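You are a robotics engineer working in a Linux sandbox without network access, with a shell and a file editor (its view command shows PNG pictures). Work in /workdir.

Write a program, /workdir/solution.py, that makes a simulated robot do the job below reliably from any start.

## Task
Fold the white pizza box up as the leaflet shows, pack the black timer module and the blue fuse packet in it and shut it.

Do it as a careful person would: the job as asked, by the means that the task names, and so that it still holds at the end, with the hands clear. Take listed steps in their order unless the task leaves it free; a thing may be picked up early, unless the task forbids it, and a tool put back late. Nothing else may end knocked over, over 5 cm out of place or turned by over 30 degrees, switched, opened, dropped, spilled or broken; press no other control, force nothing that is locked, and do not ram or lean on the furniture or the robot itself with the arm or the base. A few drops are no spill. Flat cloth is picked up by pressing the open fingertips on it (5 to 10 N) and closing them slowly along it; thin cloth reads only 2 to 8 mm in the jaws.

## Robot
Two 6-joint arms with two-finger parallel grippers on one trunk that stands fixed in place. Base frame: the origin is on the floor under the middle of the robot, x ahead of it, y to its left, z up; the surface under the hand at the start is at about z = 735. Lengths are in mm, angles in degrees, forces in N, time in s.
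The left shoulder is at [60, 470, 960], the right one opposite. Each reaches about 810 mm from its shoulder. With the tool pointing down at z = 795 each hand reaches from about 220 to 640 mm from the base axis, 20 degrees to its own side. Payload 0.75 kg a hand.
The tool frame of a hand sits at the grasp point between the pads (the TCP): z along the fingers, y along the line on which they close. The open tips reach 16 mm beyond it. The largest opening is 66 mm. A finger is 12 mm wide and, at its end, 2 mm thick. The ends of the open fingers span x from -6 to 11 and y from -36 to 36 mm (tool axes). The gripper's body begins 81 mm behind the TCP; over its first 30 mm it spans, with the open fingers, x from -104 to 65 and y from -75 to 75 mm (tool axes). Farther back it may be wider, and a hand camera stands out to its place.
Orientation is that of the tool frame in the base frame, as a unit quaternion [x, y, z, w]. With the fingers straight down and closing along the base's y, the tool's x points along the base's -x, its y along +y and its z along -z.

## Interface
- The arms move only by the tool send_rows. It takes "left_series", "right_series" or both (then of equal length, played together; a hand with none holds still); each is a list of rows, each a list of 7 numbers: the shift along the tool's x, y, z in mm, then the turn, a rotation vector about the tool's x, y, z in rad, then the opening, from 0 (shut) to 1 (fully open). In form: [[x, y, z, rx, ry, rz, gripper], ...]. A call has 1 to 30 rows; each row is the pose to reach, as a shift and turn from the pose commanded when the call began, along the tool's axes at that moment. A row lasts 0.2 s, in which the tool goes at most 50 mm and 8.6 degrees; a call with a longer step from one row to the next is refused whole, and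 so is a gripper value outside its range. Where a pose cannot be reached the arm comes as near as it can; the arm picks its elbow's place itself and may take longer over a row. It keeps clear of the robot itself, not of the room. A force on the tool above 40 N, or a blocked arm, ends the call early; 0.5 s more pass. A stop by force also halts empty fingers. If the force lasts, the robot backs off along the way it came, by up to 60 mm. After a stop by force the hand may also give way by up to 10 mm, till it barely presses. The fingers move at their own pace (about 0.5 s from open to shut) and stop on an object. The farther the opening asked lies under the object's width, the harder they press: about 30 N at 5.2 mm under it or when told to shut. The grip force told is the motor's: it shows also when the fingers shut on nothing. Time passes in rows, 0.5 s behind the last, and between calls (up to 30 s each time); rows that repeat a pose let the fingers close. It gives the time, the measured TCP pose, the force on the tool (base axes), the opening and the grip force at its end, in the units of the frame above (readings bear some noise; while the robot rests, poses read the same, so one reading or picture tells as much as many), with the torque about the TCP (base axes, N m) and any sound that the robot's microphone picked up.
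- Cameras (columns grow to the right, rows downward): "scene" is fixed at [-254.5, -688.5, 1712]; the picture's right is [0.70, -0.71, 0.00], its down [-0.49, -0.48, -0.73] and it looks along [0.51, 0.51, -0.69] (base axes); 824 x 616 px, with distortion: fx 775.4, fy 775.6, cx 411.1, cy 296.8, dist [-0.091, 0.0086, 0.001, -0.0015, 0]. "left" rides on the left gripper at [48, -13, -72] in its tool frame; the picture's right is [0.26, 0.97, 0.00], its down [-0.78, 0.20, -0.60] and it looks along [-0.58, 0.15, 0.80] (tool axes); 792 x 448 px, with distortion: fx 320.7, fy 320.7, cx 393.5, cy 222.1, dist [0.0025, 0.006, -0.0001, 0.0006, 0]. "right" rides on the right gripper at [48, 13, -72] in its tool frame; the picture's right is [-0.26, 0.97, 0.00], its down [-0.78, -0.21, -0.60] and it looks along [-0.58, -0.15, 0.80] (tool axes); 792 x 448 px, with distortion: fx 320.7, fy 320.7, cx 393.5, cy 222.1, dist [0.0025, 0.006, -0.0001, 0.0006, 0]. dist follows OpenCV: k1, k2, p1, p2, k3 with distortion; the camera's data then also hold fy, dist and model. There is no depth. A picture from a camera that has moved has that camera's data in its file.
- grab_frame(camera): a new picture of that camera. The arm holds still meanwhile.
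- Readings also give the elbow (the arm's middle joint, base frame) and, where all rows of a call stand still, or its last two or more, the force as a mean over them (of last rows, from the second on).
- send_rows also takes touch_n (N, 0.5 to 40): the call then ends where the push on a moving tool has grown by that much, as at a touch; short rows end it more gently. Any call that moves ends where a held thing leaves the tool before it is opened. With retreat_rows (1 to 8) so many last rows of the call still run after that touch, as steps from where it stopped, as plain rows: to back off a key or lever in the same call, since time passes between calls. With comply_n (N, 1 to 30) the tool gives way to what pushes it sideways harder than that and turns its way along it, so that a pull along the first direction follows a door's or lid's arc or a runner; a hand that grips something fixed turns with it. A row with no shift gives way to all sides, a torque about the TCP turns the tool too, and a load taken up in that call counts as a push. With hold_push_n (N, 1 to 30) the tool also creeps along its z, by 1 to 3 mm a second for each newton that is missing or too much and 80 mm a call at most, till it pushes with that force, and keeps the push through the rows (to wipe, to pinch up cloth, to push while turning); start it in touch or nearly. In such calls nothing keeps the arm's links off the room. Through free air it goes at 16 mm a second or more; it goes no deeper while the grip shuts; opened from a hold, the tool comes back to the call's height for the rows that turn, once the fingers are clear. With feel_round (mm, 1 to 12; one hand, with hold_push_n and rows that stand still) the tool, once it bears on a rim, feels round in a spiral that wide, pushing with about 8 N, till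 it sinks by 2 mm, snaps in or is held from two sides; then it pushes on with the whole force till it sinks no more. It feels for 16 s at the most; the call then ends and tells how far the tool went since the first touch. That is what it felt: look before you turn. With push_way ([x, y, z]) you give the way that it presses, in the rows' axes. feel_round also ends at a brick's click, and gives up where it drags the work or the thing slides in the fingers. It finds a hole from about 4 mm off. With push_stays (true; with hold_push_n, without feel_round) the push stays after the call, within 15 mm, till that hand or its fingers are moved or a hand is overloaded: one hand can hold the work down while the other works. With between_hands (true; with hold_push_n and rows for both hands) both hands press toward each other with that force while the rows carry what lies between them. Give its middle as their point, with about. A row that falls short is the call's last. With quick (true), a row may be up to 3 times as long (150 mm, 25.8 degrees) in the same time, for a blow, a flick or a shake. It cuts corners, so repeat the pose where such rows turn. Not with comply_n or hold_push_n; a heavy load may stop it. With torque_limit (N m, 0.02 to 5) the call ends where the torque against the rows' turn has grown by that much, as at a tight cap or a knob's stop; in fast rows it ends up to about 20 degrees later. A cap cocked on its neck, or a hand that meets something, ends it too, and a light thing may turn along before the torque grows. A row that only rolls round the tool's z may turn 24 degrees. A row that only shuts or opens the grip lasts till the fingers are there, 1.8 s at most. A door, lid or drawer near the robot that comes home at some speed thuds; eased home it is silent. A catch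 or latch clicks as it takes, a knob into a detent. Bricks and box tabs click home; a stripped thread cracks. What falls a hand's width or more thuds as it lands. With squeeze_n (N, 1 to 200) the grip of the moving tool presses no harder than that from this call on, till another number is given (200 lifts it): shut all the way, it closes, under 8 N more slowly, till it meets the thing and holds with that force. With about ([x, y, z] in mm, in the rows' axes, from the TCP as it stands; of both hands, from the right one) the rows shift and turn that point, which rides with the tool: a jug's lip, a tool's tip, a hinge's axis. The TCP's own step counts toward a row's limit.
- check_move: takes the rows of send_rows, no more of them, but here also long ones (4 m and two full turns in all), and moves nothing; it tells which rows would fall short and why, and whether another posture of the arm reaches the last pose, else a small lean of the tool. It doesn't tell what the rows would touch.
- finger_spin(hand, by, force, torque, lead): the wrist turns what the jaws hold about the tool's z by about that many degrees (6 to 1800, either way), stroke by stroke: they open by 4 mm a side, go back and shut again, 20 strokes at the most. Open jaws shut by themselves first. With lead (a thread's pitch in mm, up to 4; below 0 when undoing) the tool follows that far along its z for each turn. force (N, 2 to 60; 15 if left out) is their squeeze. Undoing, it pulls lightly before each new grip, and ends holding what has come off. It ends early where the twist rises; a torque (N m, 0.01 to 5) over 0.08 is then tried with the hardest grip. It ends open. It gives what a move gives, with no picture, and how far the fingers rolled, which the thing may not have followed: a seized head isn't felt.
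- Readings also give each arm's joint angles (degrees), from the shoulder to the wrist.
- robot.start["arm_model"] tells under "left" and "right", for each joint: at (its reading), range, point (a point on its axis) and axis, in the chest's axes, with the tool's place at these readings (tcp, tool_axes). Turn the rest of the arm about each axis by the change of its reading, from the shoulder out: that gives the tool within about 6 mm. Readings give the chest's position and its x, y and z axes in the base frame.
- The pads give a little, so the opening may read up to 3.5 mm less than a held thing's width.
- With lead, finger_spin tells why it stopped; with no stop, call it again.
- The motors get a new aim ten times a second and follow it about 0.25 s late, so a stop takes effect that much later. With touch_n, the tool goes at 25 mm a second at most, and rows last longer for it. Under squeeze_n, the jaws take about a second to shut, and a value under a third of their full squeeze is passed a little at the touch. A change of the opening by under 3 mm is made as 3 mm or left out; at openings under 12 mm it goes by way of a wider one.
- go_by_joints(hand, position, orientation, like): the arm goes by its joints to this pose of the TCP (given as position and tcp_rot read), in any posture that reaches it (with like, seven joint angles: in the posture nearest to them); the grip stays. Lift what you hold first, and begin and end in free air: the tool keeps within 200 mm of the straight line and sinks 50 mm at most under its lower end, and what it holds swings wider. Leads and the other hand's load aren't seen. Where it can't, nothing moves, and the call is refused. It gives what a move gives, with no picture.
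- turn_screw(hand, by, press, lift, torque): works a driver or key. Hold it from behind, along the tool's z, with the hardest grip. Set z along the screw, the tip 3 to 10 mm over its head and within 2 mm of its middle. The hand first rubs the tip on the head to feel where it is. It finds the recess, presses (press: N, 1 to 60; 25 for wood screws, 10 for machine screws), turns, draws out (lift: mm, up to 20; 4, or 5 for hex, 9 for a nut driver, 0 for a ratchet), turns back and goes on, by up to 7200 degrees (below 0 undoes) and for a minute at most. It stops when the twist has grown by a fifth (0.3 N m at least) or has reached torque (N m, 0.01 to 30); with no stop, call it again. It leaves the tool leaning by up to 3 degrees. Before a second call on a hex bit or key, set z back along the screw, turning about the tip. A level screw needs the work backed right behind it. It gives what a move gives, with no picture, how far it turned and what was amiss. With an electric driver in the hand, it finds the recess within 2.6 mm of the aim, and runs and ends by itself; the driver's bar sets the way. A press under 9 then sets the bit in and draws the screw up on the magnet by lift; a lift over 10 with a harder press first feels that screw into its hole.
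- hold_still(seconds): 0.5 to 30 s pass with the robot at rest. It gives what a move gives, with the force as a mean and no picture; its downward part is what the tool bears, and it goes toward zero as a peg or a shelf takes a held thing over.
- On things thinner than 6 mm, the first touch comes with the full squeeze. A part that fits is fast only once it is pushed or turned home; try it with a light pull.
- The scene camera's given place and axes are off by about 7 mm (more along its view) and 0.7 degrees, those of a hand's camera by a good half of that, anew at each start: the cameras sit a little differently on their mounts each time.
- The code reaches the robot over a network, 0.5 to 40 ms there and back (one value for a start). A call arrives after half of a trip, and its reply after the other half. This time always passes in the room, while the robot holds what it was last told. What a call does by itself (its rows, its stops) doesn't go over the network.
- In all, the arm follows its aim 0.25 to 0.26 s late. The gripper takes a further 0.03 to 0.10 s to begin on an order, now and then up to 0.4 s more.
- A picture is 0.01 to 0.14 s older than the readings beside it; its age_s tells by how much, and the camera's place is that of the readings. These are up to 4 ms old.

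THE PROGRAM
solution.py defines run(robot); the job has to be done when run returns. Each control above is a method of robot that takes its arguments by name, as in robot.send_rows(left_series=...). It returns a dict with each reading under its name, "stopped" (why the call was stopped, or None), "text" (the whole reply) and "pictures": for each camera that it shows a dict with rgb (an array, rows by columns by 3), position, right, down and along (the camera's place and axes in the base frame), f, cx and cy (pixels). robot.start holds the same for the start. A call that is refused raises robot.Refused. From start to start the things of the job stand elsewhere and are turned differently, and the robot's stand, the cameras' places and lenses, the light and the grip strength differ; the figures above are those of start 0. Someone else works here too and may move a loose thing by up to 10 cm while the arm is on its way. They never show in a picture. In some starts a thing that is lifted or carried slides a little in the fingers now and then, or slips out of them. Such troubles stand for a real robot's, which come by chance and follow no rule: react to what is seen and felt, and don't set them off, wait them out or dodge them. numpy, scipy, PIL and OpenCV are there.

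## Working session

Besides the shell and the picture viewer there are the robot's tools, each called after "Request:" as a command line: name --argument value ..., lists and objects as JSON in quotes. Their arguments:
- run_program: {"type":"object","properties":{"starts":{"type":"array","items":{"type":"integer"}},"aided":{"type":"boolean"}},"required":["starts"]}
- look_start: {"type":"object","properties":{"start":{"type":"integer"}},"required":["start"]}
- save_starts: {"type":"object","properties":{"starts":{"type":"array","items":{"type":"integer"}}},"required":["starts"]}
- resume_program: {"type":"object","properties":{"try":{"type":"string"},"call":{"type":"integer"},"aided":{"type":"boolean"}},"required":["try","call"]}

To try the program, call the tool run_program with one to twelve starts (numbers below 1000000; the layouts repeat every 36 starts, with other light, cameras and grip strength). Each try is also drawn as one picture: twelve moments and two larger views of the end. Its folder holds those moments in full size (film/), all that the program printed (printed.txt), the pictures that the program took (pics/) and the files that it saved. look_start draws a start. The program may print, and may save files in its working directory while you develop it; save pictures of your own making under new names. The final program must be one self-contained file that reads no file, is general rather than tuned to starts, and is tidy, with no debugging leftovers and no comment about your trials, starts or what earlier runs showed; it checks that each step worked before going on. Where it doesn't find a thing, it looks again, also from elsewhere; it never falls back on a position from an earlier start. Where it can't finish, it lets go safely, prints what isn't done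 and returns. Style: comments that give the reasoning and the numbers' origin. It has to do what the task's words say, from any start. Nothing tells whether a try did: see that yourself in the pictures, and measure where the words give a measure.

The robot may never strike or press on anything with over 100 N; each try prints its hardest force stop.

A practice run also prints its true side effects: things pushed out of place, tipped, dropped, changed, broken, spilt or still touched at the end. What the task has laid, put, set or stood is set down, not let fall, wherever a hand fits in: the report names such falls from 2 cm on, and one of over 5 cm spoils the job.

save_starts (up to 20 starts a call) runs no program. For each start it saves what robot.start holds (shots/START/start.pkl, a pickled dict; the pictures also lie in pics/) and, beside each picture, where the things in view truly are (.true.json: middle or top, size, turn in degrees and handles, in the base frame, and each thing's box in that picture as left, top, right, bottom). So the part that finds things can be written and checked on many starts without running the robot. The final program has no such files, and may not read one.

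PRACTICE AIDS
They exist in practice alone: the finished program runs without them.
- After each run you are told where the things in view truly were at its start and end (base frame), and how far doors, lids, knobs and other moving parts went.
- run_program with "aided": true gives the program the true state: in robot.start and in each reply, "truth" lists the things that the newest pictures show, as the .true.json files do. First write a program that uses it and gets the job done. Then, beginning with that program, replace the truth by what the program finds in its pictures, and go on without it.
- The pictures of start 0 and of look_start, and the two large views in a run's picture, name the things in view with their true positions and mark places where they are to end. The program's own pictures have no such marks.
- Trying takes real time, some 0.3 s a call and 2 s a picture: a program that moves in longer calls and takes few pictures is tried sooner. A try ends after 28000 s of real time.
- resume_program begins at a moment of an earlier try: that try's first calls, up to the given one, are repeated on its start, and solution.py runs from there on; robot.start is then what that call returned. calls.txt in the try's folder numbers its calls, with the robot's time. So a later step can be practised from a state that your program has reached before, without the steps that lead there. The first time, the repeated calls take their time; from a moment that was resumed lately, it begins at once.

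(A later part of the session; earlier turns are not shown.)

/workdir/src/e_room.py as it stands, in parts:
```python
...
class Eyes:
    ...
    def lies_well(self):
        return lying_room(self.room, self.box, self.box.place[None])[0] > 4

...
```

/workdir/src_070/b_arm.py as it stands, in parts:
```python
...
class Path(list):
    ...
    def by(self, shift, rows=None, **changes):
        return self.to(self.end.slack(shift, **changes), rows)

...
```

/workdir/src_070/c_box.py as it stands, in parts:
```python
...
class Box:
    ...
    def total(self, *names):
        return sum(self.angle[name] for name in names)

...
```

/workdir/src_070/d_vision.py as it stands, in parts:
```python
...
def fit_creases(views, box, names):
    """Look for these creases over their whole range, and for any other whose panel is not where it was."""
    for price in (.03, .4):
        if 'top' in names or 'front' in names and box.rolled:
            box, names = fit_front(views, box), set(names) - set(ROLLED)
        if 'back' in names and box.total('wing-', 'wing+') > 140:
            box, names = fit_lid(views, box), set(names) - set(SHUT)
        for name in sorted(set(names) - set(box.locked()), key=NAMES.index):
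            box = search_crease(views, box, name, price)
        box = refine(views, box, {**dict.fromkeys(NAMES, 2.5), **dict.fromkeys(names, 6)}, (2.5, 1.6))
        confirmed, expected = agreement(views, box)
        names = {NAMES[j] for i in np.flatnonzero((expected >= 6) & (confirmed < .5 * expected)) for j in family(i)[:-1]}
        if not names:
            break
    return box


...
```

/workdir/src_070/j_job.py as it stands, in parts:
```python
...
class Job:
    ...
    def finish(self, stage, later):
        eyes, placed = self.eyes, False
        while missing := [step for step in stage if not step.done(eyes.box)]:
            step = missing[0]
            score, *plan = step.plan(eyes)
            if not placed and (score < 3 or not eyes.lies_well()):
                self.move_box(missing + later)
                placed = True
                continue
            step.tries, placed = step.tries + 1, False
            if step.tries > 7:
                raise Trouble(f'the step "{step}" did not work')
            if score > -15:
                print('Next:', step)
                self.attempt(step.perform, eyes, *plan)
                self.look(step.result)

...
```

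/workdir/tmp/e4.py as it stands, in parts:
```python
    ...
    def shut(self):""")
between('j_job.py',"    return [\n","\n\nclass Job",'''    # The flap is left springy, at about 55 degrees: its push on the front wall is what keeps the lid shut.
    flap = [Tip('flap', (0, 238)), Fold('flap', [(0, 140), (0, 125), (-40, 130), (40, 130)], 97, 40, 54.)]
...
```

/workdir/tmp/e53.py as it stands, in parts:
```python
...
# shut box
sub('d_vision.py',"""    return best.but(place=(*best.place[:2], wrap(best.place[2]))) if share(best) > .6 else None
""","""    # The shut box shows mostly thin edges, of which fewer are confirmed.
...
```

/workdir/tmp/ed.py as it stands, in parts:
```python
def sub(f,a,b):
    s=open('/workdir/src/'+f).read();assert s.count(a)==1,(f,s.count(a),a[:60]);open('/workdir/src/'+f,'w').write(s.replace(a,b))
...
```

```bash
cd /workdir && cat tmp/un.py tmp/t105.py tmp/t104.py; cat src/f_plan.py
```

```text
"""Offline access to unaided tries: calibration from their pictures, and their looks."""
from lib import *
import os,re
def truth0(l):
    for c in('scene','left','right'):
        for x in json.load(open(f'/workdir/shots/{l}/pics/000_{c}.true.json'))['things']:
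            if x['name']=='white pizza box': return np.array([*x['centre'][:2],x['yaw']])
def listing(run):
    P=sorted((int(os.path.basename(p).split('_')[0]),os.path.basename(p)[:-4].split('_')[1],p) for p in glob.glob(f'/workdir/runs/{run}/pics/*.png'))
    return [x for x in P if x[0] and x[1]!='scene']
class FA(Arm):
    def __init__(s,hand): s.hand,s.cal,s._q=hand,np.zeros(17),None;s.goal=Pose(X,np.eye(3))
    q=property(lambda s:s._q)
    def view(s,p):
        pic=load(p);v=View(pic);place,axes=MOUNT[s.hand];U,_,Vt=np.linalg.svd(v.R@axes.T);R=U@Vt;s._q=solve(s.hand,v.p-R@place,R)[0]
        return View(pic,*s.camera())
def pairs(run):
    P=listing(run);return [(b[0],a[2],b[2]) for a,b in zip(P,P[1:]) if a[1]=='left' and b[1]=='right' and b[0]==a[0]+1]
def arms(run):
    f=f'/workdir/runs/{run}/cal.pkl';A={h:FA(h) for h in('left','right')}
    if os.path.exists(f'/workdir/runs/{run}/state.pkl'): c=pickle.load(open(f'/workdir/runs/{run}/state.pkl','rb'))['cal']
    elif os.path.exists(f): c=pickle.load(open(f,'rb'))
    else:
        E=Eyes.__new__(Eyes);E.bot=type('B',(),dict(arms=tuple(A.values())));E.box=Box(truth0(int(run.split('start')[1])%36));first=pairs(run)[0][0]-1;shots=[]
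        for h in A:
            own=[]
            for n,cam,p in listing(run):
                if n<first and cam==h:
                    E.view=lambda c:A[h].view(p)
                    if s:=E.shot(A[h],70 if len(own)<2 else 30): own.append(s);E.fit_arms(own)
            shots+=own
        E.fit_arms(shots);c=[a.cal for a in A.values()];pickle.dump(c,open(f,'wb'))
    for a,x in zip(A.values(),c): a.cal=x
    return A
def views(run,n,A=None):
    A=A or arms(run);(_,l,r),=[x for x in pairs(run) if x[0]==n];return [A['left'].view(l),A['right'].view(r)]
WALLS={**ROLLED,**{k+t:89.5 for k in('side','front ear','back ear') for t in'-+'},'wing-':97.,'wing+':97.}
def show(b): return f"{b.place} "+' '.join(f'{k}{b.angle[k]:.0f}' for k in('back','lid','flap','wing-','wing+','side-','side+','front','top','inner'))
from un import *
run='072_start281';A=arms(run)
res={146:{'side-':14},163:{'side+':14},181:{'side-':86},198:{'side+':86},224:{'front ear+':86},265:{'front ear-':86},280:{'back ear-':91},324:{'back ear+':91},340:{'front':16},369:ROLLED,420:{'flap':16},434:{'flap':54},474:{'wing-':16},503:{'wing+':16},576:{'wing+':97},591:{'wing-':97},692:{'back ear+':91},719:{'back':45,'lid':4},853:SHUT,883:SHUT,914:SHUT}
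box=Box(truth0(281%36))
for n,_,_ in pairs(run):
    if n>960: break
    V=views(run,n,A);r=res.get(n,{});best=None
    for turn in(0,-45,45,-90,90,135,-135,180):
        b=track(V,box.but(place=box.place+[0,0,turn]),r) if turn==0 or not r else None
        if b:
            c,e=agreement(V,b)
            if c.sum()>.68*e.sum() or r: best=b;break
    if not best: print(n,'lost',flush=True);continue
    box=best;print(n,show(box),'be',round(box.angle['back ear-']),round(box.angle['back ear+']),c.sum(),e.sum(),r and list(r)[0],flush=True)
    pickle.dump((box.place,box.angle),open(f'tmp/st281_{n}.pkl','wb'))
from un import *
run=sys.argv[1];P=listing(run);pr=[x[0] for x in pairs(run)];last=0
for n in pr:
    print(n,[f'{a}{c[0]}' for a,c,_ in P if last<a<n-1],n-last,end=' | ');last=n


# ---------------------------------------------------------------- choosing a way and a place
class Strokes:
    """The ways in which one hand could do its part: for each a cost and a few poses of the stroke.

    `card` are balls that the hand has to keep clear of. A hand that `presses` needs the table under
    its tip and keeps its fingers clear too.
    """

    def __init__(self, costs, stroke, card, presses=False):
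        self.ways, self.cost, self.presses = list(costs), np.array(list(costs.values()), float), presses
        self.poses = [stroke(*way) for way in self.ways]
        self.p, self.R, self.point, self.balls = (
            np.array([[part(pose) for pose in poses] for poses in self.poses])
            for part in (lambda x: x.p, lambda x: x.R, lambda x: x.point, Pose.balls))
        body = self.balls[:, :, :len(BODY)]
        near = (self.balls if presses else body).reshape(len(self.ways), -1, 4)
        # The balls are about 5 mm fuller than the hand and the card together.
        self.clear = 5 + np.minimum((body[..., 2] - body[..., 3]).min((1, 2)) - TABLE + 5, gaps(near, card[None])[:, 0])

    def gaps_to(self, other, stages=slice(None)):
        """Room between the two hands for each pair of ways. A hand with one pose stands still.
        Less than 8 mm is heavily marked down."""
        mine, last = self.balls.shape[1], other.balls.shape[1] - 1
        least = np.min([gaps(self.balls[:, k], other.balls[:, min(k, last)]) for k in range(mine)[stages]], 0)
        return np.minimum(least + 2, 5 * (least - 8))

    def rate(self, room, hand, places):
        """For each place of the box and each way: the room that it has, and how far its wrist keeps to its side."""
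        turn, origin = Rz(places[:, 2]), places * [1, 1, 0]
        p, point = (origin[:, None, None] + np.einsum('nij,wkj->nwki', turn, x) for x in (self.p, self.point))
        R = turn[:, None, None] @ self.R
        score = np.minimum(joint_room(hand, p, R), self.clear)
        if self.presses:
            score = np.minimum(score, room.on_table(point).min(-1) + 15)
        n, w = np.nonzero(score > -30)
        balls = self.balls.reshape(len(self.ways), -1, 4)[w]
        centres = origin[n, None] + balls[..., :3] @ turn[n].transpose(0, 2, 1)
        score[n, w] = np.minimum(score[n, w], room.hand_room(centres, balls[..., 3]) + 8)
        return score, ((p - HAND * R[..., 2])[..., 1] * -SIGN[hand]).min(-1)


class Team:
    """The strokes of the working hand, and those of the other hand for each thing that it has to do."""

    def __init__(self, work, *helps, hands=('left', 'right')):
        self.work, self.helps, self.hands = work, helps, hands
        self.gaps = [work.gaps_to(strokes) for strokes in helps]

    def rate(self, room, places):
        """For each place: the best score, and the hand, the way and the helping ways that give it."""
        rows, options = np.arange(len(places)), []
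        for index, hand in enumerate(self.hands):
            (score, side), picks = self.work.rate(room, hand, places), []
            for strokes, gap in zip(self.helps, self.gaps):
                own, own_side = strokes.rate(room, OTHER[hand], places)
                # With the wrists 50 mm apart sideways the forearms cannot cross.
                pair = np.minimum(np.minimum(own[:, None], gap), side[..., None] + own_side[:, None] - 50) - strokes.cost
                picks.append(pair.argmax(2))
                score = np.minimum(score, pair.max(2))
            score = score - self.work.cost
            way = score.argmax(1)
            options.append(np.column_stack([score[rows, way], 0 * rows + index, way, *(pick[rows, way] for pick in picks)]))
        best = np.array(options)[np.array(options)[..., 0].argmax(0), rows]
        return best[:, 0], best[:, 1:].astype(int)

    def scores(self, room, places):
        return np.concatenate([self.rate(room, places[i:i + 30])[0] for i in range(0, len(places), 30)])

    def forearm_room(self, place, hand, way, pick):
        """Room between the working hand at the end of its stroke and the other arm's forearm."""
        work, hold = (Box(place).placed(poses[-1]) for poses in (self.work.poses[way], self.helps[0].poses[pick]))
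        forearm = forearm_balls(OTHER[hand], solve(OTHER[hand], hold.p, hold.R)[0])
        return gaps(work.balls()[None], forearm[None]).min()

    def choose(self, room, place):
        """Score, working hand, its way and the helping ways at one place. The rating knows only the hands,
        so pairs of ways are struck out till the forearm has the 20 mm that the robot's own check may ask for."""
        for _ in range(30):
            (score,), ((hand, way, *picks),) = self.rate(room, np.array([place], float))
            if not picks or self.forearm_room(place, self.hands[hand], way, picks[0]) > 20:
                break
            self.gaps[0][way, picks[0]] = -99
        return score, self.hands[hand], self.work.ways[way], [s.ways[i] for s, i in zip(self.helps, picks)]


def fingertip(point, direction, tilt, roll):
    """The shut fingers on a point, leaning toward a compass direction."""
    way = Rz(direction) @ X
    R = leaning(way, tilt, np.cross(Z, way)) @ Rz(roll)
    return Pose(point, R, low_corner(R))


def fingertip_ways(spots, directions=range(0, 360, 30), tilts=(15, 27, 40), rolls=(0, 90, -90)):
    """A lean of 27 degrees presses best; the first spots are the better ones."""
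    return {(spot, direction, tilt, roll): i / 2 + abs(tilt - 27) / 8 for i, spot in enumerate(spots)
            for direction, tilt, roll in product(directions, tilts, rolls)}


GRID = np.stack(np.meshgrid(np.arange(300, 581, 20.), np.arange(-160, 201, 20.), np.arange(-180, 180, 10.), indexing='ij'), -1)
PLACES = GRID.reshape(-1, 3)
SLIDE_MM = np.array([1, 1, 2.5])    # how far the ends of the box go per mm and per degree


def difference(a, b):
    return np.concatenate([(a - b)[..., :2], wrap(a - b)[..., 2:]], -1)


def lying_room(room, box, places):
    """How well the box would lie at these places: clear of other things and well on the table."""
    here = box.but(place=(0, 0, 0))
    points, scores = np.vstack([here.at(0, 0), here.at(0, 110), here.rim()]), []
    for some in np.array_split(places, len(places) // 500 + 1):
        placed = (some * [1, 1, 0])[:, None] + points @ Rz(some[:, 2]).transpose(0, 2, 1)
        scores += [*np.minimum(room.card_room(placed), (room.on_table(placed[:, :2]) - [45, 0]).min(-1))]
    return np.array(scores)


def routes(room, box):
    """Length of the shortest slide from where the box lies to each place of the grid, and each one's forerunner."""
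    tight = np.maximum(18 - lying_room(room, box, PLACES), 0)
    index, edges = np.arange(len(PLACES)).reshape(GRID.shape[:3]), []
    for step in product((-1, 0, 1), repeat=3):
        a, b = index.ravel(), np.roll(index, step, (0, 1, 2)).ravel()
        length = norm(difference(PLACES[a], PLACES[b]) * SLIDE_MM, axis=1)
        # Tight places are not ruled out but dear, since the box may start in one.
        edges.append(np.column_stack([a, b, length * (1 + (tight[a] + tight[b]) ** 2 / 100)])[(0 < length) & (length < 40)])
    a, b, cost = np.vstack(edges).T
    start = norm(difference(PLACES, box.place) * SLIDE_MM, axis=1).argmin()
    length, before = dijkstra(coo_matrix((cost, (a.astype(int), b.astype(int)))), indices=start, return_predecessors=True)
    return np.where(tight > 0, np.inf, length), before


def has_handle(box):
    return max(box.angle['side-'], box.angle['side+']) > 65


def best_place(room, box, coming):
    """The place of the grid that serves the longest run of the coming steps and is not far to slide to,
    and its score for the first of them. A score of 0 will do; 8 allows for a slide that ends a little off.

    Without a wall to take it by the blank slips under the fingers, so then a slide costs three times as much.
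    """
    length = routes(room, box)[0]
    alive = np.flatnonzero(length < max(600, length.min() + 300))
    first = np.full(len(PLACES), -np.inf)
    first[alive] = coming[0].team(box).scores(room, PLACES[alive])
    goals = alive = np.flatnonzero(first >= min(8 if has_handle(box) else 5, first.max() - 3))
    worth = 10 * first - length * (1 if has_handle(box) else 3)
    box = box.but(coming[0].result)
    for step in coming[1:]:
        if len(alive) and not step.done(box):
            score, box = step.team(box).scores(room, PLACES[alive]), box.but(step.result)
            alive, score = alive[score > 3], score[score > 3]
            worth[alive] += 4 * score + (70 if has_handle(box) else 200)    # for a slide saved
    goal = goals[worth[goals].argmax()]
    return goal, first[goal]
```

```bash
cd /workdir && sed -n 1,330p src/g_steps.py
```

```text
# ---------------------------------------------------------------- the steps
# A crease that was folded to some angle and held there for about 10 s springs back to
# 0.68 times that angle less 12 degrees. All folds overshoot by that rule.
SKEWS = {(sign, skew): abs(skew) / 5 for sign in (1, -1) for skew in (0, -15, 15, -30, 30)}
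PINCHES = {(s, sign, lean): abs(lean) / 6 for s, sign, lean in product((1, -1), (1, -1), (0, 15, -15, 30, -30))}
NOTHING = np.zeros((0, 4))
RAISED = 7.    # degrees at which a fingertip fits under a panel's free edge


def scoop(edge, d, slope, tilt, sign, skew, under):
    """The outer finger of the open hand on the lower corner of a free edge that points along d,
    its tip `under` mm past that corner but 2 mm off the table."""
    down = -d * sind(tilt + 5) - Z * cosd(tilt + 5)
    corner = edge - (Z * cosd(slope) - d * sind(slope)) * CARD / 2
    depth = np.clip((corner[2] - TABLE - 2 - abs(skew) / 12) / -down[2], 0, under)
    return Pose(corner + down * depth, leaning(-d, tilt, sign * d) @ Ry(skew), finger(sign), OPEN)


def wall_pinch(box, v, s, sign, lean):
    """The shut fingers 19 mm down a side wall, leaning along it."""
    point, R = box.on('side+' if s > 0 else 'side-', 115 * s, v)
    n = R[:, 2]
    return Pose(point, frame(n * n[2] - Z, n * sign) @ Ry(lean * sign))


class Step:
    """One hand works on the card while the other holds the box down with a fingertip.

    A step tells whether it is `done`, which creases it changes and to what (`result`), the `ways`
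    to do it, the working hand's `pose` at each stage, and the `spots` on which to hold.
    """
    push, ways, name, tried, tries = 14., SKEWS, '', (), 0

    def __str__(self):
        return f'{type(self).__name__.lower()} {self.name}'.strip()

    def bent(self, box, a):
        return box.but({self.name: a})

    def moving_card(self, box):
        return np.vstack([self.bent(box, a).standing() for a in self.stages(box)])

    def work(self, box):
        return Strokes(self.ways, lambda *way: [self.pose(box, a, *way) for a in self.stages(box)], box.standing())

    def holds(self, box):
        return Strokes(fingertip_ways(self.spots), lambda spot, *way: [fingertip(box.at(*spot, CARD), *way)],
                       self.moving_card(box), presses=True)

    def team(self, box):
        box = box.but(place=(0, 0, 0))
        return Team(self.work(box), self.holds(box))

    def plan(self, eyes):
        """Score, hand, way and helping ways where the box lies now. Ways that were tried before count for less."""
        team = self.team(eyes.box)
        for strokes in (team.work, *team.helps):
            strokes.cost += [2 * self.tried.count(way) for way in strokes.ways]
        return team.choose(eyes.room, eyes.box.place)

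    def perform(self, eyes, hand, way, helps):
        self.eyes, self.bot, self.way, self.helps = eyes, eyes.bot, way, helps
        self.tried += (way, *helps)
        self.arm = getattr(self.bot, hand)
        self.helper = self.bot.other(self.arm)
        self.run()

    @property
    def box(self):
        return self.eyes.box

    def at(self, a, **details):
        return self.pose(self.box, a, *self.way, **details)

    def hold_pose(self):
        spot, *way = self.helps[0]
        return self.box.placed(fingertip(Box().at(*spot, CARD), *way))

    def engage(self, hover):
        """Bring both hands over the box, make sure that it is still there, and hold it down."""
        self.bot.travel({self.arm: hover, self.helper: self.hold_pose().slack(Z * 22)}, self.eyes.headroom())
        self.eyes.glance(self.helper, strict=True)
        hold = self.hold_pose()
        Path(self.helper).to(hold.slack(Z * 6), 2).to(hold.but(load=-Z * self.push), 4).play()
        self.eyes.glance(self.arm, self.loose())

    def loose(self):
        """The creases that holding the box down may change."""
        return ()

    def line_up(self, pose, rows=None):
        Path(self.arm).to(pose, rows).play()
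        self.arm.settle()
        if self.arm.short() > 8:
            raise Trouble('something is in the way of the fingers')

    def leave(self, path):
        """Play the working hand's way out. The other lets go at its end, or first if it is in the way."""
        late = Path(self.helper).wait(len(path) - 2).relax().by(Z * 60)
        if self.bot.keep_apart([path, late]):
            path.play(late)
        else:
            self.release()
            if not self.bot.keep_apart([path]):
                Path(self.helper).by(20 * Z - 70 * SIGN[self.helper.hand] * Y).play()
            path.play()

    def release(self):
        """The holding hand backs off along its fingers, or straight up if the other hand is in that way."""
        back, up = (Path(self.helper).relax().by(way) for way in (-70 * self.helper.goal.R[:, 2], 60 * Z))
        (back if self.bot.keep_apart([back]) else up).play()


class Lift(Step):
    """Give a side its first bend: hold it flat and lift the blank by the opposite edge.

    A flat edge leaves no gap for a finger, so that one is lifted by friction, pushing 7 N against it.
    """
    top = 48.

    def __init__(self, name, far):
        self.name, self.far, self.result = name, far, {name: 14.}
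        _, (u, v), (s, _), _ = PANELS[name]
        self.spots = [(u + 19 * s, v + shift) for shift in (0, -12, 12)]

    def done(self, box):
        return box.angle[self.name] >= RAISED

    def stages(self, box):
        return 0, self.top / 2, self.top

    def work(self, box):
        flat = bool(box.angle[self.far] < RAISED)
        self.ways = {(flat, sign, skew): cost for (sign, skew), cost in SKEWS.items() if not (flat and skew)}
        return super().work(box)

    def moving_card(self, box):
        hinge, d, _ = box.crease(self.name)
        card = hinge + (box.but({self.name: 0}).points() - hinge) @ rmat(np.cross(Z, d) * self.top).T
        return np.insert(card[card[:, 2] > TABLE + 8], 3, 3., axis=1)

    def pose(self, box, a, flat, sign, skew):
        hinge, (far_hinge, d, depth) = box.crease(self.name)[0], box.crease(self.far)
        # The lifted side gives way by about a fifth of the angle.
        r, slope = d * cosd(a) + Z * sind(a), 1.2 * a + box.angle[self.far]
        edge = hinge + r * norm(far_hinge - hinge) + (d * cosd(slope) + Z * sind(slope)) * depth
        if flat:
            return scoop(edge, d, slope, 8 + .3 * a, sign, 0, 0).but(load=.3 * Z - 7 * r)
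        return scoop(edge, d, slope, 26, sign, skew, 12 + a / 6)

    def loose(self):
        return self.name, self.far

    def run(self):
        arm, flat, d = self.arm, self.way[0], self.box.crease(self.far)[1]
        self.engage(self.at(0).slack(d * (6 if flat else 18) + Z * 40))
        start = self.at(0)
        self.line_up(start.slack(d * 5 + Z * 10 if flat else d * 16 + Z))
        if flat:
            Path(arm).to(start.but(d * 4, load=-1.5 * Z), 3).wait(1).to(start.but(load=start.load - Z), 4).play()
            for a in (.2, .6, 1.2):    # it slips unless the fingertip leaves the table slowly
                Path(arm).through([self.at(a)]).play()
        path = Path(arm) if flat else Path(arm).to(start, 3)
        path.through(map(self.at, (2, 3, 4.5, 6, 8, *steps(8, self.top, 2.5)))).play()
        path = Path(arm).through(self.at(a).but(load=self.at(a).load * np.interp(a, [15, 30], [0, .5]))
                                 for a in steps(self.top, 13, 5))
        self.leave(path.by(d * 22).by(Z * 30).wait(1))


class Fold(Step):
    """Get a finger under a raised panel and fold it over to `top`, from where it springs back."""

    def __init__(self, name, spots, top, least, rest):
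        self.name, self.spots, self.top, self.least, self.result = name, spots, top, least, {name: rest}

    def done(self, box):
        return box.angle[self.name] >= self.least or box.raised

    def stages(self, box):
        return box.angle[self.name], 60, 90, (90 + self.top) / 2, self.top

    def pose(self, box, a, sign, skew):
        hinge, d, depth = box.crease(self.name)
        r, n = d * cosd(a) + Z * sind(a), Z * cosd(a) - d * sind(a)
        pose = scoop(hinge + r * depth, d, a, np.interp(a, [20, 90, 172], [26, 6, 28]), sign, skew, 11)
        # Past upright the fingertip itself bears on the panel's outer face.
        point = hinge + r * (depth - 11) - n * CARD / 2 if a > 85 else pose.point
        return pose.but(point=point, load=n * np.interp(a - box.angle[self.name], [0, 20, 160], [0, 2, 4]))

    def loose(self):
        return [NAMES[i] for i in family(NAMES.index(self.name))[:-1]]

    def run(self):
        d = self.box.crease(self.name)[1]
        self.engage(self.at(self.box.angle[self.name]).slack(d * 20 + Z * 30))
        start = self.box.angle[self.name]
        self.line_up(self.at(start).slack(d * 16 + Z))
        Path(self.arm).to(self.at(start), 3).through(map(self.at, steps(start, self.top, 7))).play()
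        self.bot.hold(10)
        self.leave(Path(self.arm).through(self.at(a).slack() for a in steps(self.top, .6 * self.top - 8, 10)).by(Z * 55))


class Ear(Step):
    """Pinch an ear from above and roll the wrist. Pushed from outside, it would only tilt its side wall."""
    push = 9.
    ways = {(sign, lean, direction): lean / 4 for sign in (1, -1) for lean in (0, 15, 28)
            for direction in range(0, 360 if lean else 1, 45)}

    def __init__(self, end, tag):
        self.end, self.name, self.side, self.s = end, f'{end} ear{tag}', 'side' + tag, int(tag + '1')
        # A front ear must stay short of square, or the inner wall lands on it. A back ear that stays
        # short hangs over the back wall and locks it.
        self.e, self.top, self.least = (-1, 146., 80) if end == 'front' else (1, 153., 85)
        self.result = {self.name: self.least + 6.}

    def done(self, box):
        return box.angle[self.name] >= self.least or box.angle[self.end] > 30

    def holds(self, box):
        far = (130, 180) if self.end == 'front' else (-100, -135) if box.angle['front'] < 30 else (-15, 175)
        self.spots = [(u, v) for v in far for u in (0, -50 * self.s)]
        return super().holds(box)

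    def stages(self, box):
        return np.linspace(box.angle[self.name], self.top, 6)

    def pose(self, box, a, sign, lean, direction, width=0., wall=76.):
        """The side wall leans out to `wall` meanwhile, which lifts the ear's corner off the floor."""
        side = np.interp(a - box.angle[self.name], [0, 40], [box.angle[self.side], wall if box.angle['front'] < 30 else 89])
        point, R = box.but({self.name: a, self.side: side}).on(self.name, 115 * self.s, 93 * self.e)
        z, n = box.R @ Rz(direction) @ X * np.tan(np.radians(lean)) - self.s * R[:, 0], R[:, 2]
        return Pose(point, frame(z - n * (n @ z), n * sign), TIP, width)

    def run(self):
        self.engage(self.at(self.box.angle[self.name], width=26).slack(Z * 35))
        start = self.box.angle[self.name]
        self.line_up(self.at(start, width=26), 4)
        self.arm.pinch(self.at(start), 200)
        Path(self.arm).through(map(self.at, steps(start, self.top, 7))).play()
        self.bot.hold(8)
        path = Path(self.arm).through(self.at(a, wall=wall) for a, wall in np.linspace((self.top, 76), (.58 * self.top, 84), 9))
        path.to(self.at(.58 * self.top, wall=92), 2).wait(2).to(self.at(.58 * self.top, wall=86), 1)
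        self.leave(path.by(0, 3, width=20).by(Z * 55))


class Tip(Step):
    """Give a panel its first bend: hold it flat and tip the box up by one of its side walls."""
    top = 42.

    def __init__(self, name, spot, along=25):
        self.name, self.spots, self.along, self.result = name, [spot], along, {name: 16.}
        self.ways = {way: cost for way, cost in PINCHES.items() if way[0] * spot[0] <= 0}

    def done(self, box):
        return box.angle[self.name] >= (12 if self.name == 'front' else 9) or box.raised    # two fingers go under the front wall

    def stages(self, box):
        return np.linspace(0, self.top, 6)

    def turn(self, box, a):
        """The box tips about the crease or, for a wing, about the edge of the base 6 mm beyond it."""
        hinge, d, _ = box.crease(self.name)
        return hinge + 6 * box.U * (d @ box.U), rmat(np.cross(Z, d) * a)

    def moving_card(self, box):
        (hinge, T), card = self.turn(box, self.top), box.but({self.name: 0}).standing()
        return np.vstack([card, np.insert(hinge + (card[:, :3] - hinge) @ T.T, 3, 3., axis=1)])

    def pose(self, box, a, *way, width=0.):
        pinch, (hinge, T) = wall_pinch(box, self.along, *way), self.turn(box, a)
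        return Pose(hinge + T @ (pinch.point - hinge), T @ pinch.R, TIP, width)

    def loose(self):
        return [NAMES[i] for i in family(NAMES.index(self.name))[:-1]]

    def run(self):
        arm, back = self.arm, -self.at(0).R[:, 2]
        self.engage(self.at(0, width=30).slack(back * 35))
        self.line_up(self.at(0, width=30), 4)
        arm.pinch(self.at(0), 6)    # softly, so that the hand does not twist the wall
        Path(arm).through(self.at(a).but(load=2 * Z) for a in steps(0, self.top, 4)).play(laden=True)
        self.bot.hold(3)
        Path(arm).through(map(self.at, steps(self.top, .45 * self.top, 5))).play()
        self.release()    # held any longer, the panel would be bent flat again
        Path(arm).through(map(self.at, steps(.45 * self.top, 0, 5))).by(0, 3, width=28).by(back * 45).play(squeeze_n=200)


class Roll(Step):
    """Raise the front wall, curl the inner wall over the ears and push its tabs into the slots.

    The inner finger leads the inner wall; the outer one comes to back the front wall. The stage
    `a` is the sum of the three creases' angles.
    """
    push, name, result = 16., 'front', ROLLED
    spots = [(u, v) for v in (30, 38) for u in (0, 20, -20)]
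    ways = {(u, *way): cost for u in (20, -20) for way, cost in SKEWS.items()}

    def done(self, box):
        return box.rolled

    def start(self, box):
        return box.total(*ROLLED)

    def stages(self, box):
        return [max(a, self.start(box)) for a in (0, 60, 90, 120, 160, 190, 210, 230, 270)]

    def bent(self, box, a):
        front = min(box.angle['front'] + a - self.start(box), 90)
        top = min(box.angle['top'] + (a - front - box.angle['top'] - box.angle['inner']) * .6, 80)
        return box.but({'front': front, 'top': top, 'inner': a - front - top})

    def pose(self, box, a, u, sign, skew):
        V, start, bent = box.V, self.start(box), self.bent(box, a)
        point, R = bent.on('inner', u, -111.3 - np.interp(a, [190, 235], [31, 37]), -1)
        if a < 76:
            # The outer finger lies 10 mm lower than the inner one and has to stay off the table.
            point = bent.on('inner', u, -152.3, -1)[0]
            point += np.clip(point[2] - TABLE - 12.5, 0, 11) * (V * sind(14) - Z * cosd(14))
        tilt = np.interp(a, [90, 180, 200, 225, 250], [35, 20, 8, -2, -3])
        width = np.interp(a, [45, 90, 150, 180], [14, 66, 66, 46]) if a < 190 else (box.local(point)[1] + 64) / cosd(tilt)
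        load = R[:, 2] * min(np.interp(a, [85, 100], [2.5, 6]), (a - start) / 10) + V * np.interp(a, [190, 250], [0, 6])
        return Pose(point, leaning(V, tilt, sign * V) @ Ry(skew), finger(sign, width + 3 * (a < 150)), width, load)

    def ridge(self, box, u, tilt, sign, skew):
        """The shut fingers on an end of the wall's top, leaning in along it."""
        way = -np.sign(u) * box.U
        return Pose(box.at(u, -55.5, 49), leaning(way, tilt, sign * way) @ Ry(skew))
```

```bash
cd /workdir && sed -n 330,708p src/g_steps.py
```

```text
    def team(self, box):
        box = box.but(place=(0, 0, 0))
        ways = {(u, tilt, sign, skew): abs(tilt - 25) / 5 + abs(skew) / 5
                for u, tilt, sign, skew in product((-72, 72), (25, 35), (1, -1), (0, 10, -10))}
        team = Team(self.work(box), self.holds(box), Strokes(ways, lambda *way: [self.ridge(box, *way)], box.standing()))
        team.gaps[1] = team.work.gaps_to(team.helps[1], slice(-1, None))    # it comes only at the end
        return team

    def loose(self):
        return tuple(self.result)

    def run(self):
        arm, helper, V = self.arm, self.helper, self.box.V
        self.engage(self.at(self.start(self.box)).slack(Z * 30 - V * 20))
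        start = self.start(self.box)
        self.line_up(self.at(start).slack(Z * 12 * (start > 90) - V * 16))
        Path(arm).to(self.at(start), 3).through(map(self.at, steps(start, 270, 6))).play()
        Path(arm).through([self.at(270).but(width=0.)]).wait(5).play()
        for _ in range(3):
            if arm.width > 12:
                self.bot.hold(2)
        Path(arm).wait(2).play(squeeze_n=16)
        # The tabs click in only if the wall is pressed down while the pinching fingers slide down it.
        ridge = self.ridge(self.box, *self.helps[1])
        back, side = -ridge.R[:, 2], self.box.U * np.sign(self.helps[1][0])
        path = Path(helper).relax().by(Z * 70).over(ridge.slack(side * 20 + V * 90 + Z * 40), 80)
        path.to(ridge.slack(back * 30)).to(ridge.slack(Z * 6)).play()
        helper.settle()
        self.bot.heard, pinch = '', Pose(arm.point(), arm.goal.R)
        Path(helper).to(ridge.but(load=-Z * 20), 5).wait(1).play()
        for force in (8, 14, 20, 26):
            Path(arm).to(pinch.but(load=-Z * force), 2).wait(3).play()
            if self.bot.heard.count('click') >= 2:
                break
        Path(arm).to(Pose(arm.point(), pinch.R), 3).by(0, 3, width=40).wait(1).play(squeeze_n=200)
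        Path(helper).relax().by(back * 40).play()
        Path(arm).by(Z * 60).play()


class Raise(Step):
    """Swing the back wall and the lid up, leading them by the flap's outer face.

    The fingertip sticks to the card and would buckle the lid if it crept toward the crease, so
    it runs on a spiral that widens by 2.5 mm.
    """
    name, top, result = 'back', 100., {'back': 45., 'lid': 4.}
    spots = [(u, v) for v in (0, 15) for u in (0, -30, 30)]

    def done(self, box):
        return box.raised

    def stages(self, box):
        return np.linspace(box.angle['back'], self.top, 6)

    def bent(self, box, a):
        return box.but({'back': min(a, 90), 'lid': box.angle['lid'] + max(a - 90, 0)})

    def pose(self, box, a, sign, skew):
        raised = self.bent(box, a)
        _, along, n = raised.on('lid', 0, 0)[1].T
        point = raised.on('flap', 0, 225.7, -1)[0] + along * np.interp(a, [0, 90], [1, 3.5])
        R = leaning(-box.V, np.interp(a, [0, 30, 70], [38, 30, 18]), sign * box.V) @ Ry(skew)
        return Pose(point, R, finger(sign), OPEN, n * np.interp(a - box.angle['back'], [0, 15], [0, 1.8]))

    def run(self):
        V = self.box.V
        # The flap overhangs the fingertip's place by 17 mm, and by 26 mm if it lies flat.
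        self.engage(self.at(self.box.angle['back']).slack(V * 35 + Z * 55))
        start = self.box.angle['back']
        self.line_up(self.at(start).slack(V * 30))
        Path(self.arm).to(self.at(start), 5).through(map(self.at, steps(start, self.top, 4))).play()
        self.bot.hold(8)
        self.leave(Path(self.arm).through(self.at(a).slack() for a in steps(self.top, 36, 8)).by(V * 12).by(Z * 70))


class Pack(Step):
    """The right hand takes one of the goods across its width and sets it down in its half of the box.

    The places leave 12 mm or more to where the wings and the flap come down.
    """
    result, packed, alarmed, LEANS = {}, False, False, (0, 15, -15, 28, -28)

    def __init__(self, good, u):
        self.good, self.name, self.u = good, good.name, u

    def done(self, box):
        return self.packed

    def grip(self, foot, yaw, lean, width=0.):
        return Pose(foot + 4 * Z, Rz(yaw) @ frame(-Z, Y) @ Ry(lean), TIP, width)

    def team(self, box):
        box = box.but(place=(0, 0, 0))
        ways = {(yaw, lean): abs(lean) / 4 for yaw, lean in product(range(0, 360, 90), self.LEANS)}
        return Team(Strokes(ways, lambda *way: [self.grip(box.at(self.u, 9, CARD), *way)], box.standing()), hands=('right',))

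    def stroke(self, count, first, last, lean):
        """From where the good lies to its place, no higher than it must be to pass what stands in its way."""
        foot, spot, card = self.good.foot, self.box.at(self.u, 9, CARD), self.box.standing()
        poses = []
        for t in np.linspace(0, 1, count):
            point = foot + (spot - foot) * t
            away = np.maximum(norm(card[:, :2] - point[:2], axis=1) - 52, 0)
            point[2] = max(TABLE + 36, (card[:, 2] + 11 - away).max())
            poses.append(self.grip(point, first + (last - first) * t, lean))
        return [self.grip(foot, first, lean), *poses, self.grip(spot, last, lean)]

    def reach(self):
        """Hover over the good till its own camera shows it right under the fingers. Returns the way to carry it."""
        arm, good, eyes = self.arm, self.good, self.eyes
        for _ in range(3):
            square = (self.box.place[2] - good.yaw + 45) % 90 - 45
            ways = {(first, first + square + turn, lean): abs(lean) / 4 + abs(square + turn) / 60 for first, turn, lean
                    in product((good.yaw, good.yaw + 180), range(-180, 181, 90), self.LEANS)}
            team = Team(Strokes(ways, lambda *way: self.stroke(6, *way), self.box.standing()), hands=('right',))
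            score, _, (first, last, lean), _ = team.choose(eyes.room, (0, 0, 0))
            if score < -15:
                break
            foot, yaw, grip = good.foot, good.yaw, self.grip(good.foot, first, lean, OPEN)
            self.bot.travel({arm: grip.slack(-80 * grip.R[:, 2])}, eyes.headroom())
            if not good.find(eyes.view('right'), foot, self.box):
                self.search()
            turned = (good.yaw - yaw + 90) % 180 - 90
            if norm(good.foot - foot) < 12 and abs(turned) < 12:
                return first + turned, last, lean
        raise Trouble(f'the {self.name} could not be reached')

    def search(self):
        known = [] if self.good.foot is None else [self.good.foot]
        board = [] if self.eyes.room.board is None else [self.eyes.room.board]
        table = [(self.eyes.room.line[1] + x, y) for y in (-290, -130, -400) for x in (120, 260)]
        self.eyes.search(self.good, [*known, *board, self.box.at(0, 0), *table])
        u, v, h = self.box.local(self.good.corners()).T
        # It has to lie in its own half, clear of where the wings and the flap come down.
        self.packed = (np.abs(u * np.sign(self.u) - 37) < 45).all() and -35 < v.min() and v.max() < 58 and h.max() < 10

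    def holding(self):
        return abs(self.arm.width + 1.5 - self.good.size[1]) < 5    # the pads give by up to 3.5 mm

    def check_grip(self):
        if not self.holding():
            raise Trouble(f'the {self.name} is not in the fingers')

    def set_down(self, pose):
        self.line_up(pose.slack(8 * Z), 5)
        self.line_up(pose, 3)
        Path(self.arm).by(0, 4, width=self.good.size[1] + 11).wait(1).by(-70 * pose.R[:, 2]).play()

    def drag_clear(self, grip):
        """If a wall leaves no room for a finger, drag the good 30 mm off it by its top."""
        half = self.good.size[1] / 2
        x, y, z = ((self.box.points() - grip.point) @ grip.R).T
        y = y[(np.abs(x) < 14) & (np.abs(y) < half + 17) & (np.abs(z + 32) < 28)]
        if len(y):
            way, top = -np.sign(y.mean()) * grip.R[:, 1], grip.but((self.good.size[2] - 4) * Z, load=-5 * Z)
            path = Path(self.arm).to(top.slack(20 * Z), 4).wait(2).to(top.slack(5 * Z), 2).to(top, 3)
            path.to(top.but(way * (half + 30 - np.abs(y).min()), load=3 * way - 5 * Z), 8).relax().by(50 * Z).play()
            raise Trouble(f'the {self.name} lay against a wall')

    def carry(self, way):
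        arm, good = self.arm, self.good
        grip, *carry, _ = self.stroke(int(norm(self.box.local(good.foot)) / 16) + 4, *way)
        self.drag_clear(grip)
        ready = grip.but(width=good.size[1] + 18)    # no wider, since it may lie near a wall
        self.line_up(ready.but(-22 * grip.R[:, 2]))
        # It may have been moved while the hand came down. As with the box, a second alarm in a row is ignored.
        self.alarmed = not self.alarmed and not good.unmoved(self.eyes.view('right'))
        if self.alarmed:
            raise Trouble(f'the {self.name} is no longer where it was')
        self.line_up(ready, 3)
        Path(arm).through([grip]).wait(5).play(squeeze_n=good.squeeze)
        self.check_grip()
        try:
            Path(arm).to(carry[0], 4).through(carry).play(laden=True)
            self.check_grip()
            self.eyes.glance(arm, strict=True)
            self.set_down(self.stroke(2, *way)[-1])
        except Trouble:
            self.bot.hold(1.5)    # time for empty fingers to shut
            if self.holding():    # then it goes back where it lay
                nearest = int(np.argmin([norm(pose.point[:2] - arm.point()[:2]) for pose in carry]))
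                Path(arm).to(carry[nearest], 5).through(carry[nearest::-1]).play()
                self.set_down(grip)
            raise
        finally:
            good.foot = arm.point()

    def run(self):
        self.eyes.aside(self.helper)
        self.search()
        if not self.packed:    # it may have slipped into its place on an earlier try
            self.carry(self.reach())
            self.search()


class Shut(Step):
    """Lead the lid over, tuck the flap in behind the front wall and press the lid home.

    The stage `a` is the sum of the back wall's and the lid's angles. From 150 on the hand forks
    the box's back corner: one finger lies on the lid, the other backs the back wall.
    """
    name, result = 'lid', SHUT
    push = 6.    # from about 10 N on, the fingertip digs into the front wall's thin top and sticks

    def done(self, box):
        return box.shut and self.start(box) >= 174

    def start(self, box):
        return box.total('back', 'lid')

    def bent(self, box, a):
        lid = max(min(box.angle['lid'], 50), a - 90)
        return box.but({'back': a - lid, 'lid': lid})

    def pose(self, box, a, sign, skew):
        V, bent = box.V, self.bent(box, a)
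        point, R = bent.on('lid', 0, 104.7 + np.interp(a, [80, 140, 146], [100, 104, 43.5]), -1)
        if a < 81:    # so far the lid overhangs, and the finger's side bears on its end
            point = bent.on('lid', 0, 217.7, -1)[0] - np.interp(a, [45, 81], [16, 13]) * (V * sind(9) + Z * cosd(9))
        # Friction may keep the hand 10 mm short, so the second finger comes down well behind the corner and then closes in.
        width, tilt = np.interp(a, [149, 150], [OPEN, 54]), np.interp(a, [100, 135, 146, 149, 165, 181], [30, 22, 22, 40, 33, 31])
        force = min(np.interp(a, [90, 140, 149], [2, 2.8, 4.5]), (a - self.start(box)) / 20)
        load = unit(R[:, 2] - Z * np.interp(a, [100, 140], [0, 1])) * force
        return Pose(point, leaning(-V, tilt, sign * V) @ Ry(skew), finger(-sign, width + 2), width, load)

    def tucker(self, box, v, h, sign, skew):
        """On the front wall the fingertips' end is kept level: a corner would dig into a crease and stick there."""
        R = leaning(box.V, 45, sign * box.V) @ Ry(skew)
        return Pose(box.at(0, v, h), frame(R[:, 2], sign * Z) if h == WALL else R)

    def team(self, box):
        box = box.but(place=(0, 0, 0))
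        lead = Strokes(SKEWS, lambda *way: [self.pose(box, a, *way) for a in (self.start(box), 135, 146, 150, 156, 166)], NOTHING)
        spots = (-57, WALL), (-57, WALL), (-57, WALL), (-92, 100), (-47, 68), (-51, 50)
        return Team(lead, Strokes(SKEWS, lambda *way: [self.tucker(box, *spot, *way) for spot in spots], NOTHING))

    def hold_pose(self):
        return self.tucker(self.box, -57, WALL, *self.helps[0])

    def on_flap(self, a, fold):
        """The tucking fingertip 24 mm down the flap, whose crease takes 0.09 N for each degree beyond its rest."""
        point, R = self.bent(self.box, a).but({'flap': fold}).on('flap', 0, 241.7, -1)
        return self.tucker(self.box, *self.box.local(point)[1:], *self.helps[0]).but(load=R[:, 2] * .09 * max(fold - 52, 0))

    def steer(self, goals, within, rounds):
        """Bring soft arms to their goals against the card, adding 0.35 N for each mm that they are short."""
        for _ in range(rounds):
            self.bot.play([Path(arm).to(goal.but(load=goal.load + self.extra[arm]), 2) for arm, goal in goals.items()])
            short = {arm: goal.point - arm.point(goal.at) for arm, goal in goals.items()}
            for arm in goals:
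                short[arm] -= self.box.U * (self.box.U @ short[arm])
                self.extra[arm] = np.clip(self.extra[arm] + .35 * short[arm], -5, 5)
            if max(map(norm, short.values())) < within:
                break
        return max(map(norm, short.values()))

    def tuck(self):
        """The flap's edge passes the front wall from 98 degrees on, while the lid is 19 degrees open or more.
        The fingertip sticks to the card, so its track sets both the flap's and the lid's angle. It aims 9 degrees
        beyond, since the back wall gives way, and the leading hand lags so as not to bring the lid down early."""
        arm, helper, V = self.arm, self.helper, self.box.V
        self.extra = {arm: np.zeros(3), helper: np.zeros(3)}
        Path(helper).relax().by(Z * 7, 2).wait(1).by(Z * 40 - V * 38).to(self.on_flap(150, 15).slack(Z * 6 - V * 10)).play()
        self.steer({arm: self.at(150), helper: self.on_flap(150, 15)}, 1.5, 4)
        for a, fold, lag in (*np.linspace((150, 40, 0), (155, 107, 3), 6), (159, 106, 2.5), (163, 104.5, 1), (166, 102, 0)):
            tip, lid = self.on_flap(a, fold), self.at(a - lag)
            lid = lid.but(load=lid.load - V * (V @ tip.load))
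            # A fingertip that has to push much harder than reckoned is too near the crease or on the flap's edge.
            if self.steer({arm: lid, helper: tip}, 2.5, 4 if fold > 100 else 2) > 6 or self.extra[helper] @ V > 4.9:
                raise Trouble('the flap did not go in')
        Path(helper).relax().by(Z * 5 - V * 25).play(Path(arm).to(self.at(168), 2))

    def run(self):
        arm, V = self.arm, self.box.V
        start = self.start(self.box)
        # A lid that has sprung back half way is seen only to about 10 degrees.
        self.engage(self.at(start).slack(V * (45 if 70 < start < 160 else 22) + Z * 20))
        start = self.start(self.box)
        Path(arm).to(self.at(start), 4).play()
        if not self.box.shut:
            Path(arm).through(map(self.at, (*steps(start, 140, 4), *steps(140, 149, .7), *steps(149, 150, .35)))).play()
            self.tuck()
        path = Path(arm).through(self.at(a).but(load=-7 * Z) for a in (170, 174, 178, 181))
        path.to(path.end.but(load=-16 * Z), 4).play()
        self.bot.hold(10)
        self.leave(Path(arm).relax().by(Z * 8 + V * 4, 3).by(Z * 45 + V * 12, 5))


class Move:
    """One straight stroke that shifts and turns the box by `move`, and how well the arms could do it."""

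    def __init__(self, room, box, move):
        self.move = move
        boxes = [self.along(box, t) for t in np.linspace(0, 1, 7)]
        lying = lying_room(room, box, box.place + np.outer([0, *self.parts()], move))
        score, self.hand, way, helps = self.team(boxes).choose(room, (0, 0, 0))
        self.score, self.ways = min(score, lying.min() - min(lying[0] - 8, 7)), (way, *helps)

    def along(self, box, t):
        return box.but(place=box.place + self.move * t)

    def parts(self):
        """Fractions of the stroke, one for each row, 8 mm apart."""
        return steps(0, 1, 8 / (norm(self.move * SLIDE_MM) + 16))


class Slide(Move):
    """Drag the flat blank with a fingertip of each hand; card grips the pads better than the mat.

    A panel rubs on the mat at its corners, so the fingertips steer well only near corners far apart.
    One of them may slip, so a stroke is kept too short to shove anything far.
    """
    longest = 100.
    SPOTS = {(s * u, v): name + tag * (name == 'side') for s, tag in ((-1, '-'), (1, '+')) for name, u, v in (
        ('flap', 58, 236), ('lid', 72, 200), ('back', 76, 83), ('side', 113, 0), ('front', 76, -85), ('inner', 70, -135))}

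    def team(self, boxes):
        spots = [spot for spot, name in self.SPOTS.items() if all(boxes[0].angle[NAMES[i]] < 5 for i in family(NAMES.index(name)))]
        strokes = []
        for directions in ((-80, -45, -10), (10, 45, 80)):
            ways = {way: abs(way[2] - 27) / 8 for way in fingertip_ways(spots, directions, (10, 20, 32), (0,))}
            strokes.append(Strokes(ways, lambda spot, *way: [fingertip(b.at(*spot, CARD), *way) for b in boxes[::3]], NOTHING, True))
        team = Team(*strokes, hands=('left',))
        team.gaps[0] = np.minimum(team.gaps[0], (cdist(*(s.point[:, 0] for s in strokes)) - 140) / 8)
        return team

    def perform(self, eyes):
        bot = eyes.bot

        def tips(t):
            return [fingertip(self.along(eyes.box, t).at(*spot, CARD), *way) for spot, *way in self.ways]
        bot.travel({arm: tip.slack(Z * 25) for arm, tip in zip(bot.arms, tips(0))}, eyes.headroom())
        eyes.glance(bot.left, strict=True)
        # The finger that goes farther does the work, while pressing with the other mostly adds friction.
        lengths = np.array([norm(b.point - a.point) for a, b in zip(tips(0), tips(1))])
        pushes = 5 + 12 * lengths / lengths.max()
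        bot.play([Path(arm).to(tip.slack(Z * 6), 2).to(tip.but(load=-Z * push), 4) for arm, tip, push in zip(bot.arms, tips(0), pushes)])
        paths, start = [Path(arm) for arm in bot.arms], np.array([arm.point(arm.goal.at) for arm in bot.arms])
        for t in self.parts():
            for path, tip, push in zip(paths, tips(t), pushes):
                along = tip.point - path.end.point
                path.append(tip.but(load=(.4 * along / max(norm(along), 2) - Z) * push))    # friction on the mat
        bot.play(paths)
        end = np.array([arm.point(arm.goal.at) for arm in bot.arms])
        bot.play([Path(arm).to(arm.goal.but(point=np.append(point[:2], TABLE + CARD), load=-Z * 5), 1).relax().by(Z * 40)
                  for arm, point in zip(bot.arms, end)])
        # The box has gone as the fingertips have, unless they slipped.
        turn = wrap(np.subtract(*(atand(*(line[0] - line[1])[1::-1]) for line in (end, start))))
        origin = end.mean(0) + Rz(turn) @ (eyes.box.at(0, 0) - start.mean(0))
        eyes.box = eyes.box.but(place=(*origin[:2], wrap(eyes.box.place[2] + turn)))


class Draw(Move):
    """Draw the box along by a side wall, lifted by 2 mm so that only its own weight rubs on the mat."""
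    longest = np.inf

    def team(self, boxes):
        ways = {way: cost for way, cost in PINCHES.items() if boxes[0].angle['side+' if way[0] > 0 else 'side-'] > 65}
        strokes = Strokes(ways, lambda *way: [wall_pinch(box, 0, *way) for box in boxes], NOTHING)
        strokes.clear = Strokes(ways, lambda *way: [wall_pinch(boxes[0], 0, *way)], boxes[0].standing()).clear
        return Team(strokes)

    def perform(self, eyes):
        bot, arm = eyes.bot, getattr(eyes.bot, self.hand)

        def pinch(t):
            return wall_pinch(self.along(eyes.box, t), 0, *self.ways[0])
        bot.travel({arm: pinch(0).slack(-40 * pinch(0).R[:, 2], width=30), bot.other(arm): parked(bot.other(arm))}, eyes.headroom())
        eyes.glance(arm, strict=True)
        Path(arm).to(pinch(0).but(width=30), 4).play()
        arm.settle()
        arm.pinch(pinch(0), 16)
        try:
            Path(arm).by(2 * Z, 2).through(pinch(t).but(2 * Z) for t in self.parts()).to(pinch(1), 2).play(laden=True)
        finally:
            p, R = arm.tool()    # the box has come as far as the hand has
            eyes.box = self.along(eyes.box, min(self.parts(), key=lambda t: norm(pinch(t).p - p) + norm(rvec(pinch(t).R.T @ R))))
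        Path(arm).by(0, 3, width=28).by(-45 * arm.goal.R[:, 2]).play(squeeze_n=200)
```

```bash
cd /workdir && cp -r src src_072 && cd tmp && cat ed.py && cat > e120.py <<'EOF'
from ed import *
sub('d_vision.py', """        if 'top' in names or 'front' in names and box.rolled:
            box, names = fit_front""", """        # The shut lid hides the top of the front wall, and too little is left to judge that by.
        if not box.shut and ('top' in names or 'front' in names and box.rolled):
            box, names = fit_front""")
sub('j_job.py', """            if not placed and (score < 3 or not eyes.lies_well()):
""", """            # A lid that is most of the way down covers the side walls, by which the box would be taken.
            if not placed and (score < 3 or not eyes.lies_well()) and eyes.box.total('back', 'lid') < 130:
""")
EOF
python3 e120.py; cd ..; cat lib.py | head -40; cat py; ls tmp/st281_*
```

```text
def sub(f,a,b):
    s=open('/workdir/src/'+f).read();assert s.count(a)==1,(f,s.count(a),a[:60]);open('/workdir/src/'+f,'w').write(s.replace(a,b))
def between(f,a,z,b):
    s=open('/workdir/src/'+f).read();assert s.count(a)==1,(f,s.count(a),a[:60]);i=s.index(a);j=s.index(z,i+len(a)) if z else len(s);open('/workdir/src/'+f,'w').write(s[:i]+b+s[j:])
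import glob
exec(''.join(open(f).read() for f in sorted(glob.glob('/workdir/src/[a-y]_*.py'))))
import pickle,json,time,sys
np.set_printoptions(precision=1,suppress=True,linewidth=200)
from cam import load
def draw(view,box,k=1):
    im=cv2.resize(np.uint8(view.rgb)[...,::-1],None,fx=k,fy=k,interpolation=cv2.INTER_CUBIC);e=Edges(view,box,2)
    for p,c in zip(e.pixel,e.confirmed()): cv2.circle(im,tuple(np.int32(((p+.5)*k-.5)*16)),int(16*1.2),(0,200,0) if c else (0,0,255),-1,cv2.LINE_AA,4)
    return im
class Replay:
    """Plays back a recorded try, whatever the arguments."""
    class Refused(Exception): pass
    def __init__(s,run):
        s.dir=sorted(glob.glob(f'/workdir/runs/{run}*'),key=len)[0]; s.rec=pickle.load(open(s.dir+'/rec.pkl','rb')); s.i=0
        s.pics=[p for p in sorted(glob.glob(s.dir+'/pics/*.png'),key=lambda p:int(p.split('/')[-1].split('_')[0])) if not p.split('/')[-1].startswith('000')]; s.k=0
        s.start=dict(s.rec[0][2])
    def __getattr__(s,name):
        def f(**kw):
            while s.rec[s.i][0]!=name and (name=='grab_frame' or s.rec[s.i][0]!='grab_frame'): s.i+=1
            k,a,r=s.rec[s.i]
            if k!=name: return dict(s.last)
            if name=='send_rows':
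                while s.i+1<len(s.rec) and s.rec[s.i+1][0]=='send_rows': s.i+=1
                k,a,r=s.rec[s.i]
            s.i+=1; r=dict(r)
            if name=='grab_frame': r['pictures']={a['camera']:load(s.pics[s.k])}; s.k+=1
            else: s.last=r
            return r
        return f
def frames_of(run):
    """All grabbed pictures of a try: (call, camera, picture, last readings, truth so far)."""
    r=Replay(run); out=[]; reply={}; truth={}
    for i,(k,a,x) in enumerate(r.rec):
        reply={**reply,**x}
        for e in x.get('truth') or []: truth={**truth,e['name'].replace('white pizza box ',''):dict(e,n=i+1)}
        if k=='grab_frame': out.append((i+1,a['camera'],r.pics[r.k],reply,truth)); r.k+=1
    return out
class _B: pass
def looks(run):
    """{call: (views, last box, result, true box)} for each look of a try."""
#!/bin/bash
cd /workdir; PYTHONPATH=/workdir:$PYTHONPATH exec python3 "$@"
tmp/st281_104.pkl
tmp/st281_116.pkl
tmp/st281_127.pkl
tmp/st281_146.pkl
tmp/st281_163.pkl
tmp/st281_181.pkl
tmp/st281_198.pkl
tmp/st281_209.pkl
tmp/st281_224.pkl
tmp/st281_235.pkl
tmp/st281_247.pkl
tmp/st281_265.pkl
tmp/st281_280.pkl
tmp/st281_295.pkl
tmp/st281_307.pkl
tmp/st281_324.pkl
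tmp/st281_340.pkl
tmp/st281_369.pkl
tmp/st281_381.pkl
tmp/st281_390.pkl
tmp/st281_401.pkl
tmp/st281_420.pkl
tmp/st281_434.pkl
tmp/st281_447.pkl
tmp/st281_460.pkl
tmp/st281_474.pkl
tmp/st281_486.pkl
tmp/st281_503.pkl
tmp/st281_516.pkl
tmp/st281_528.pkl
tmp/st281_541.pkl
tmp/st281_551.pkl
tmp/st281_562.pkl
tmp/st281_576.pkl
tmp/st281_591.pkl
tmp/st281_603.pkl
tmp/st281_615.pkl
tmp/st281_628.pkl
tmp/st281_639.pkl
tmp/st281_651.pkl
tmp/st281_662.pkl
tmp/st281_676.pkl
tmp/st281_692.pkl
tmp/st281_70.pkl
tmp/st281_703.pkl
tmp/st281_719.pkl
tmp/st281_749.pkl
tmp/st281_761.pkl
tmp/st281_773.pkl
tmp/st281_802.pkl
tmp/st281_809.pkl
tmp/st281_81.pkl
tmp/st281_818.pkl
tmp/st281_853.pkl
tmp/st281_883.pkl
tmp/st281_914.pkl
tmp/st281_92.pkl
tmp/st281_924.pkl
tmp/st281_936.pkl
tmp/st281_947.pkl
tmp/st281_958.pkl
```

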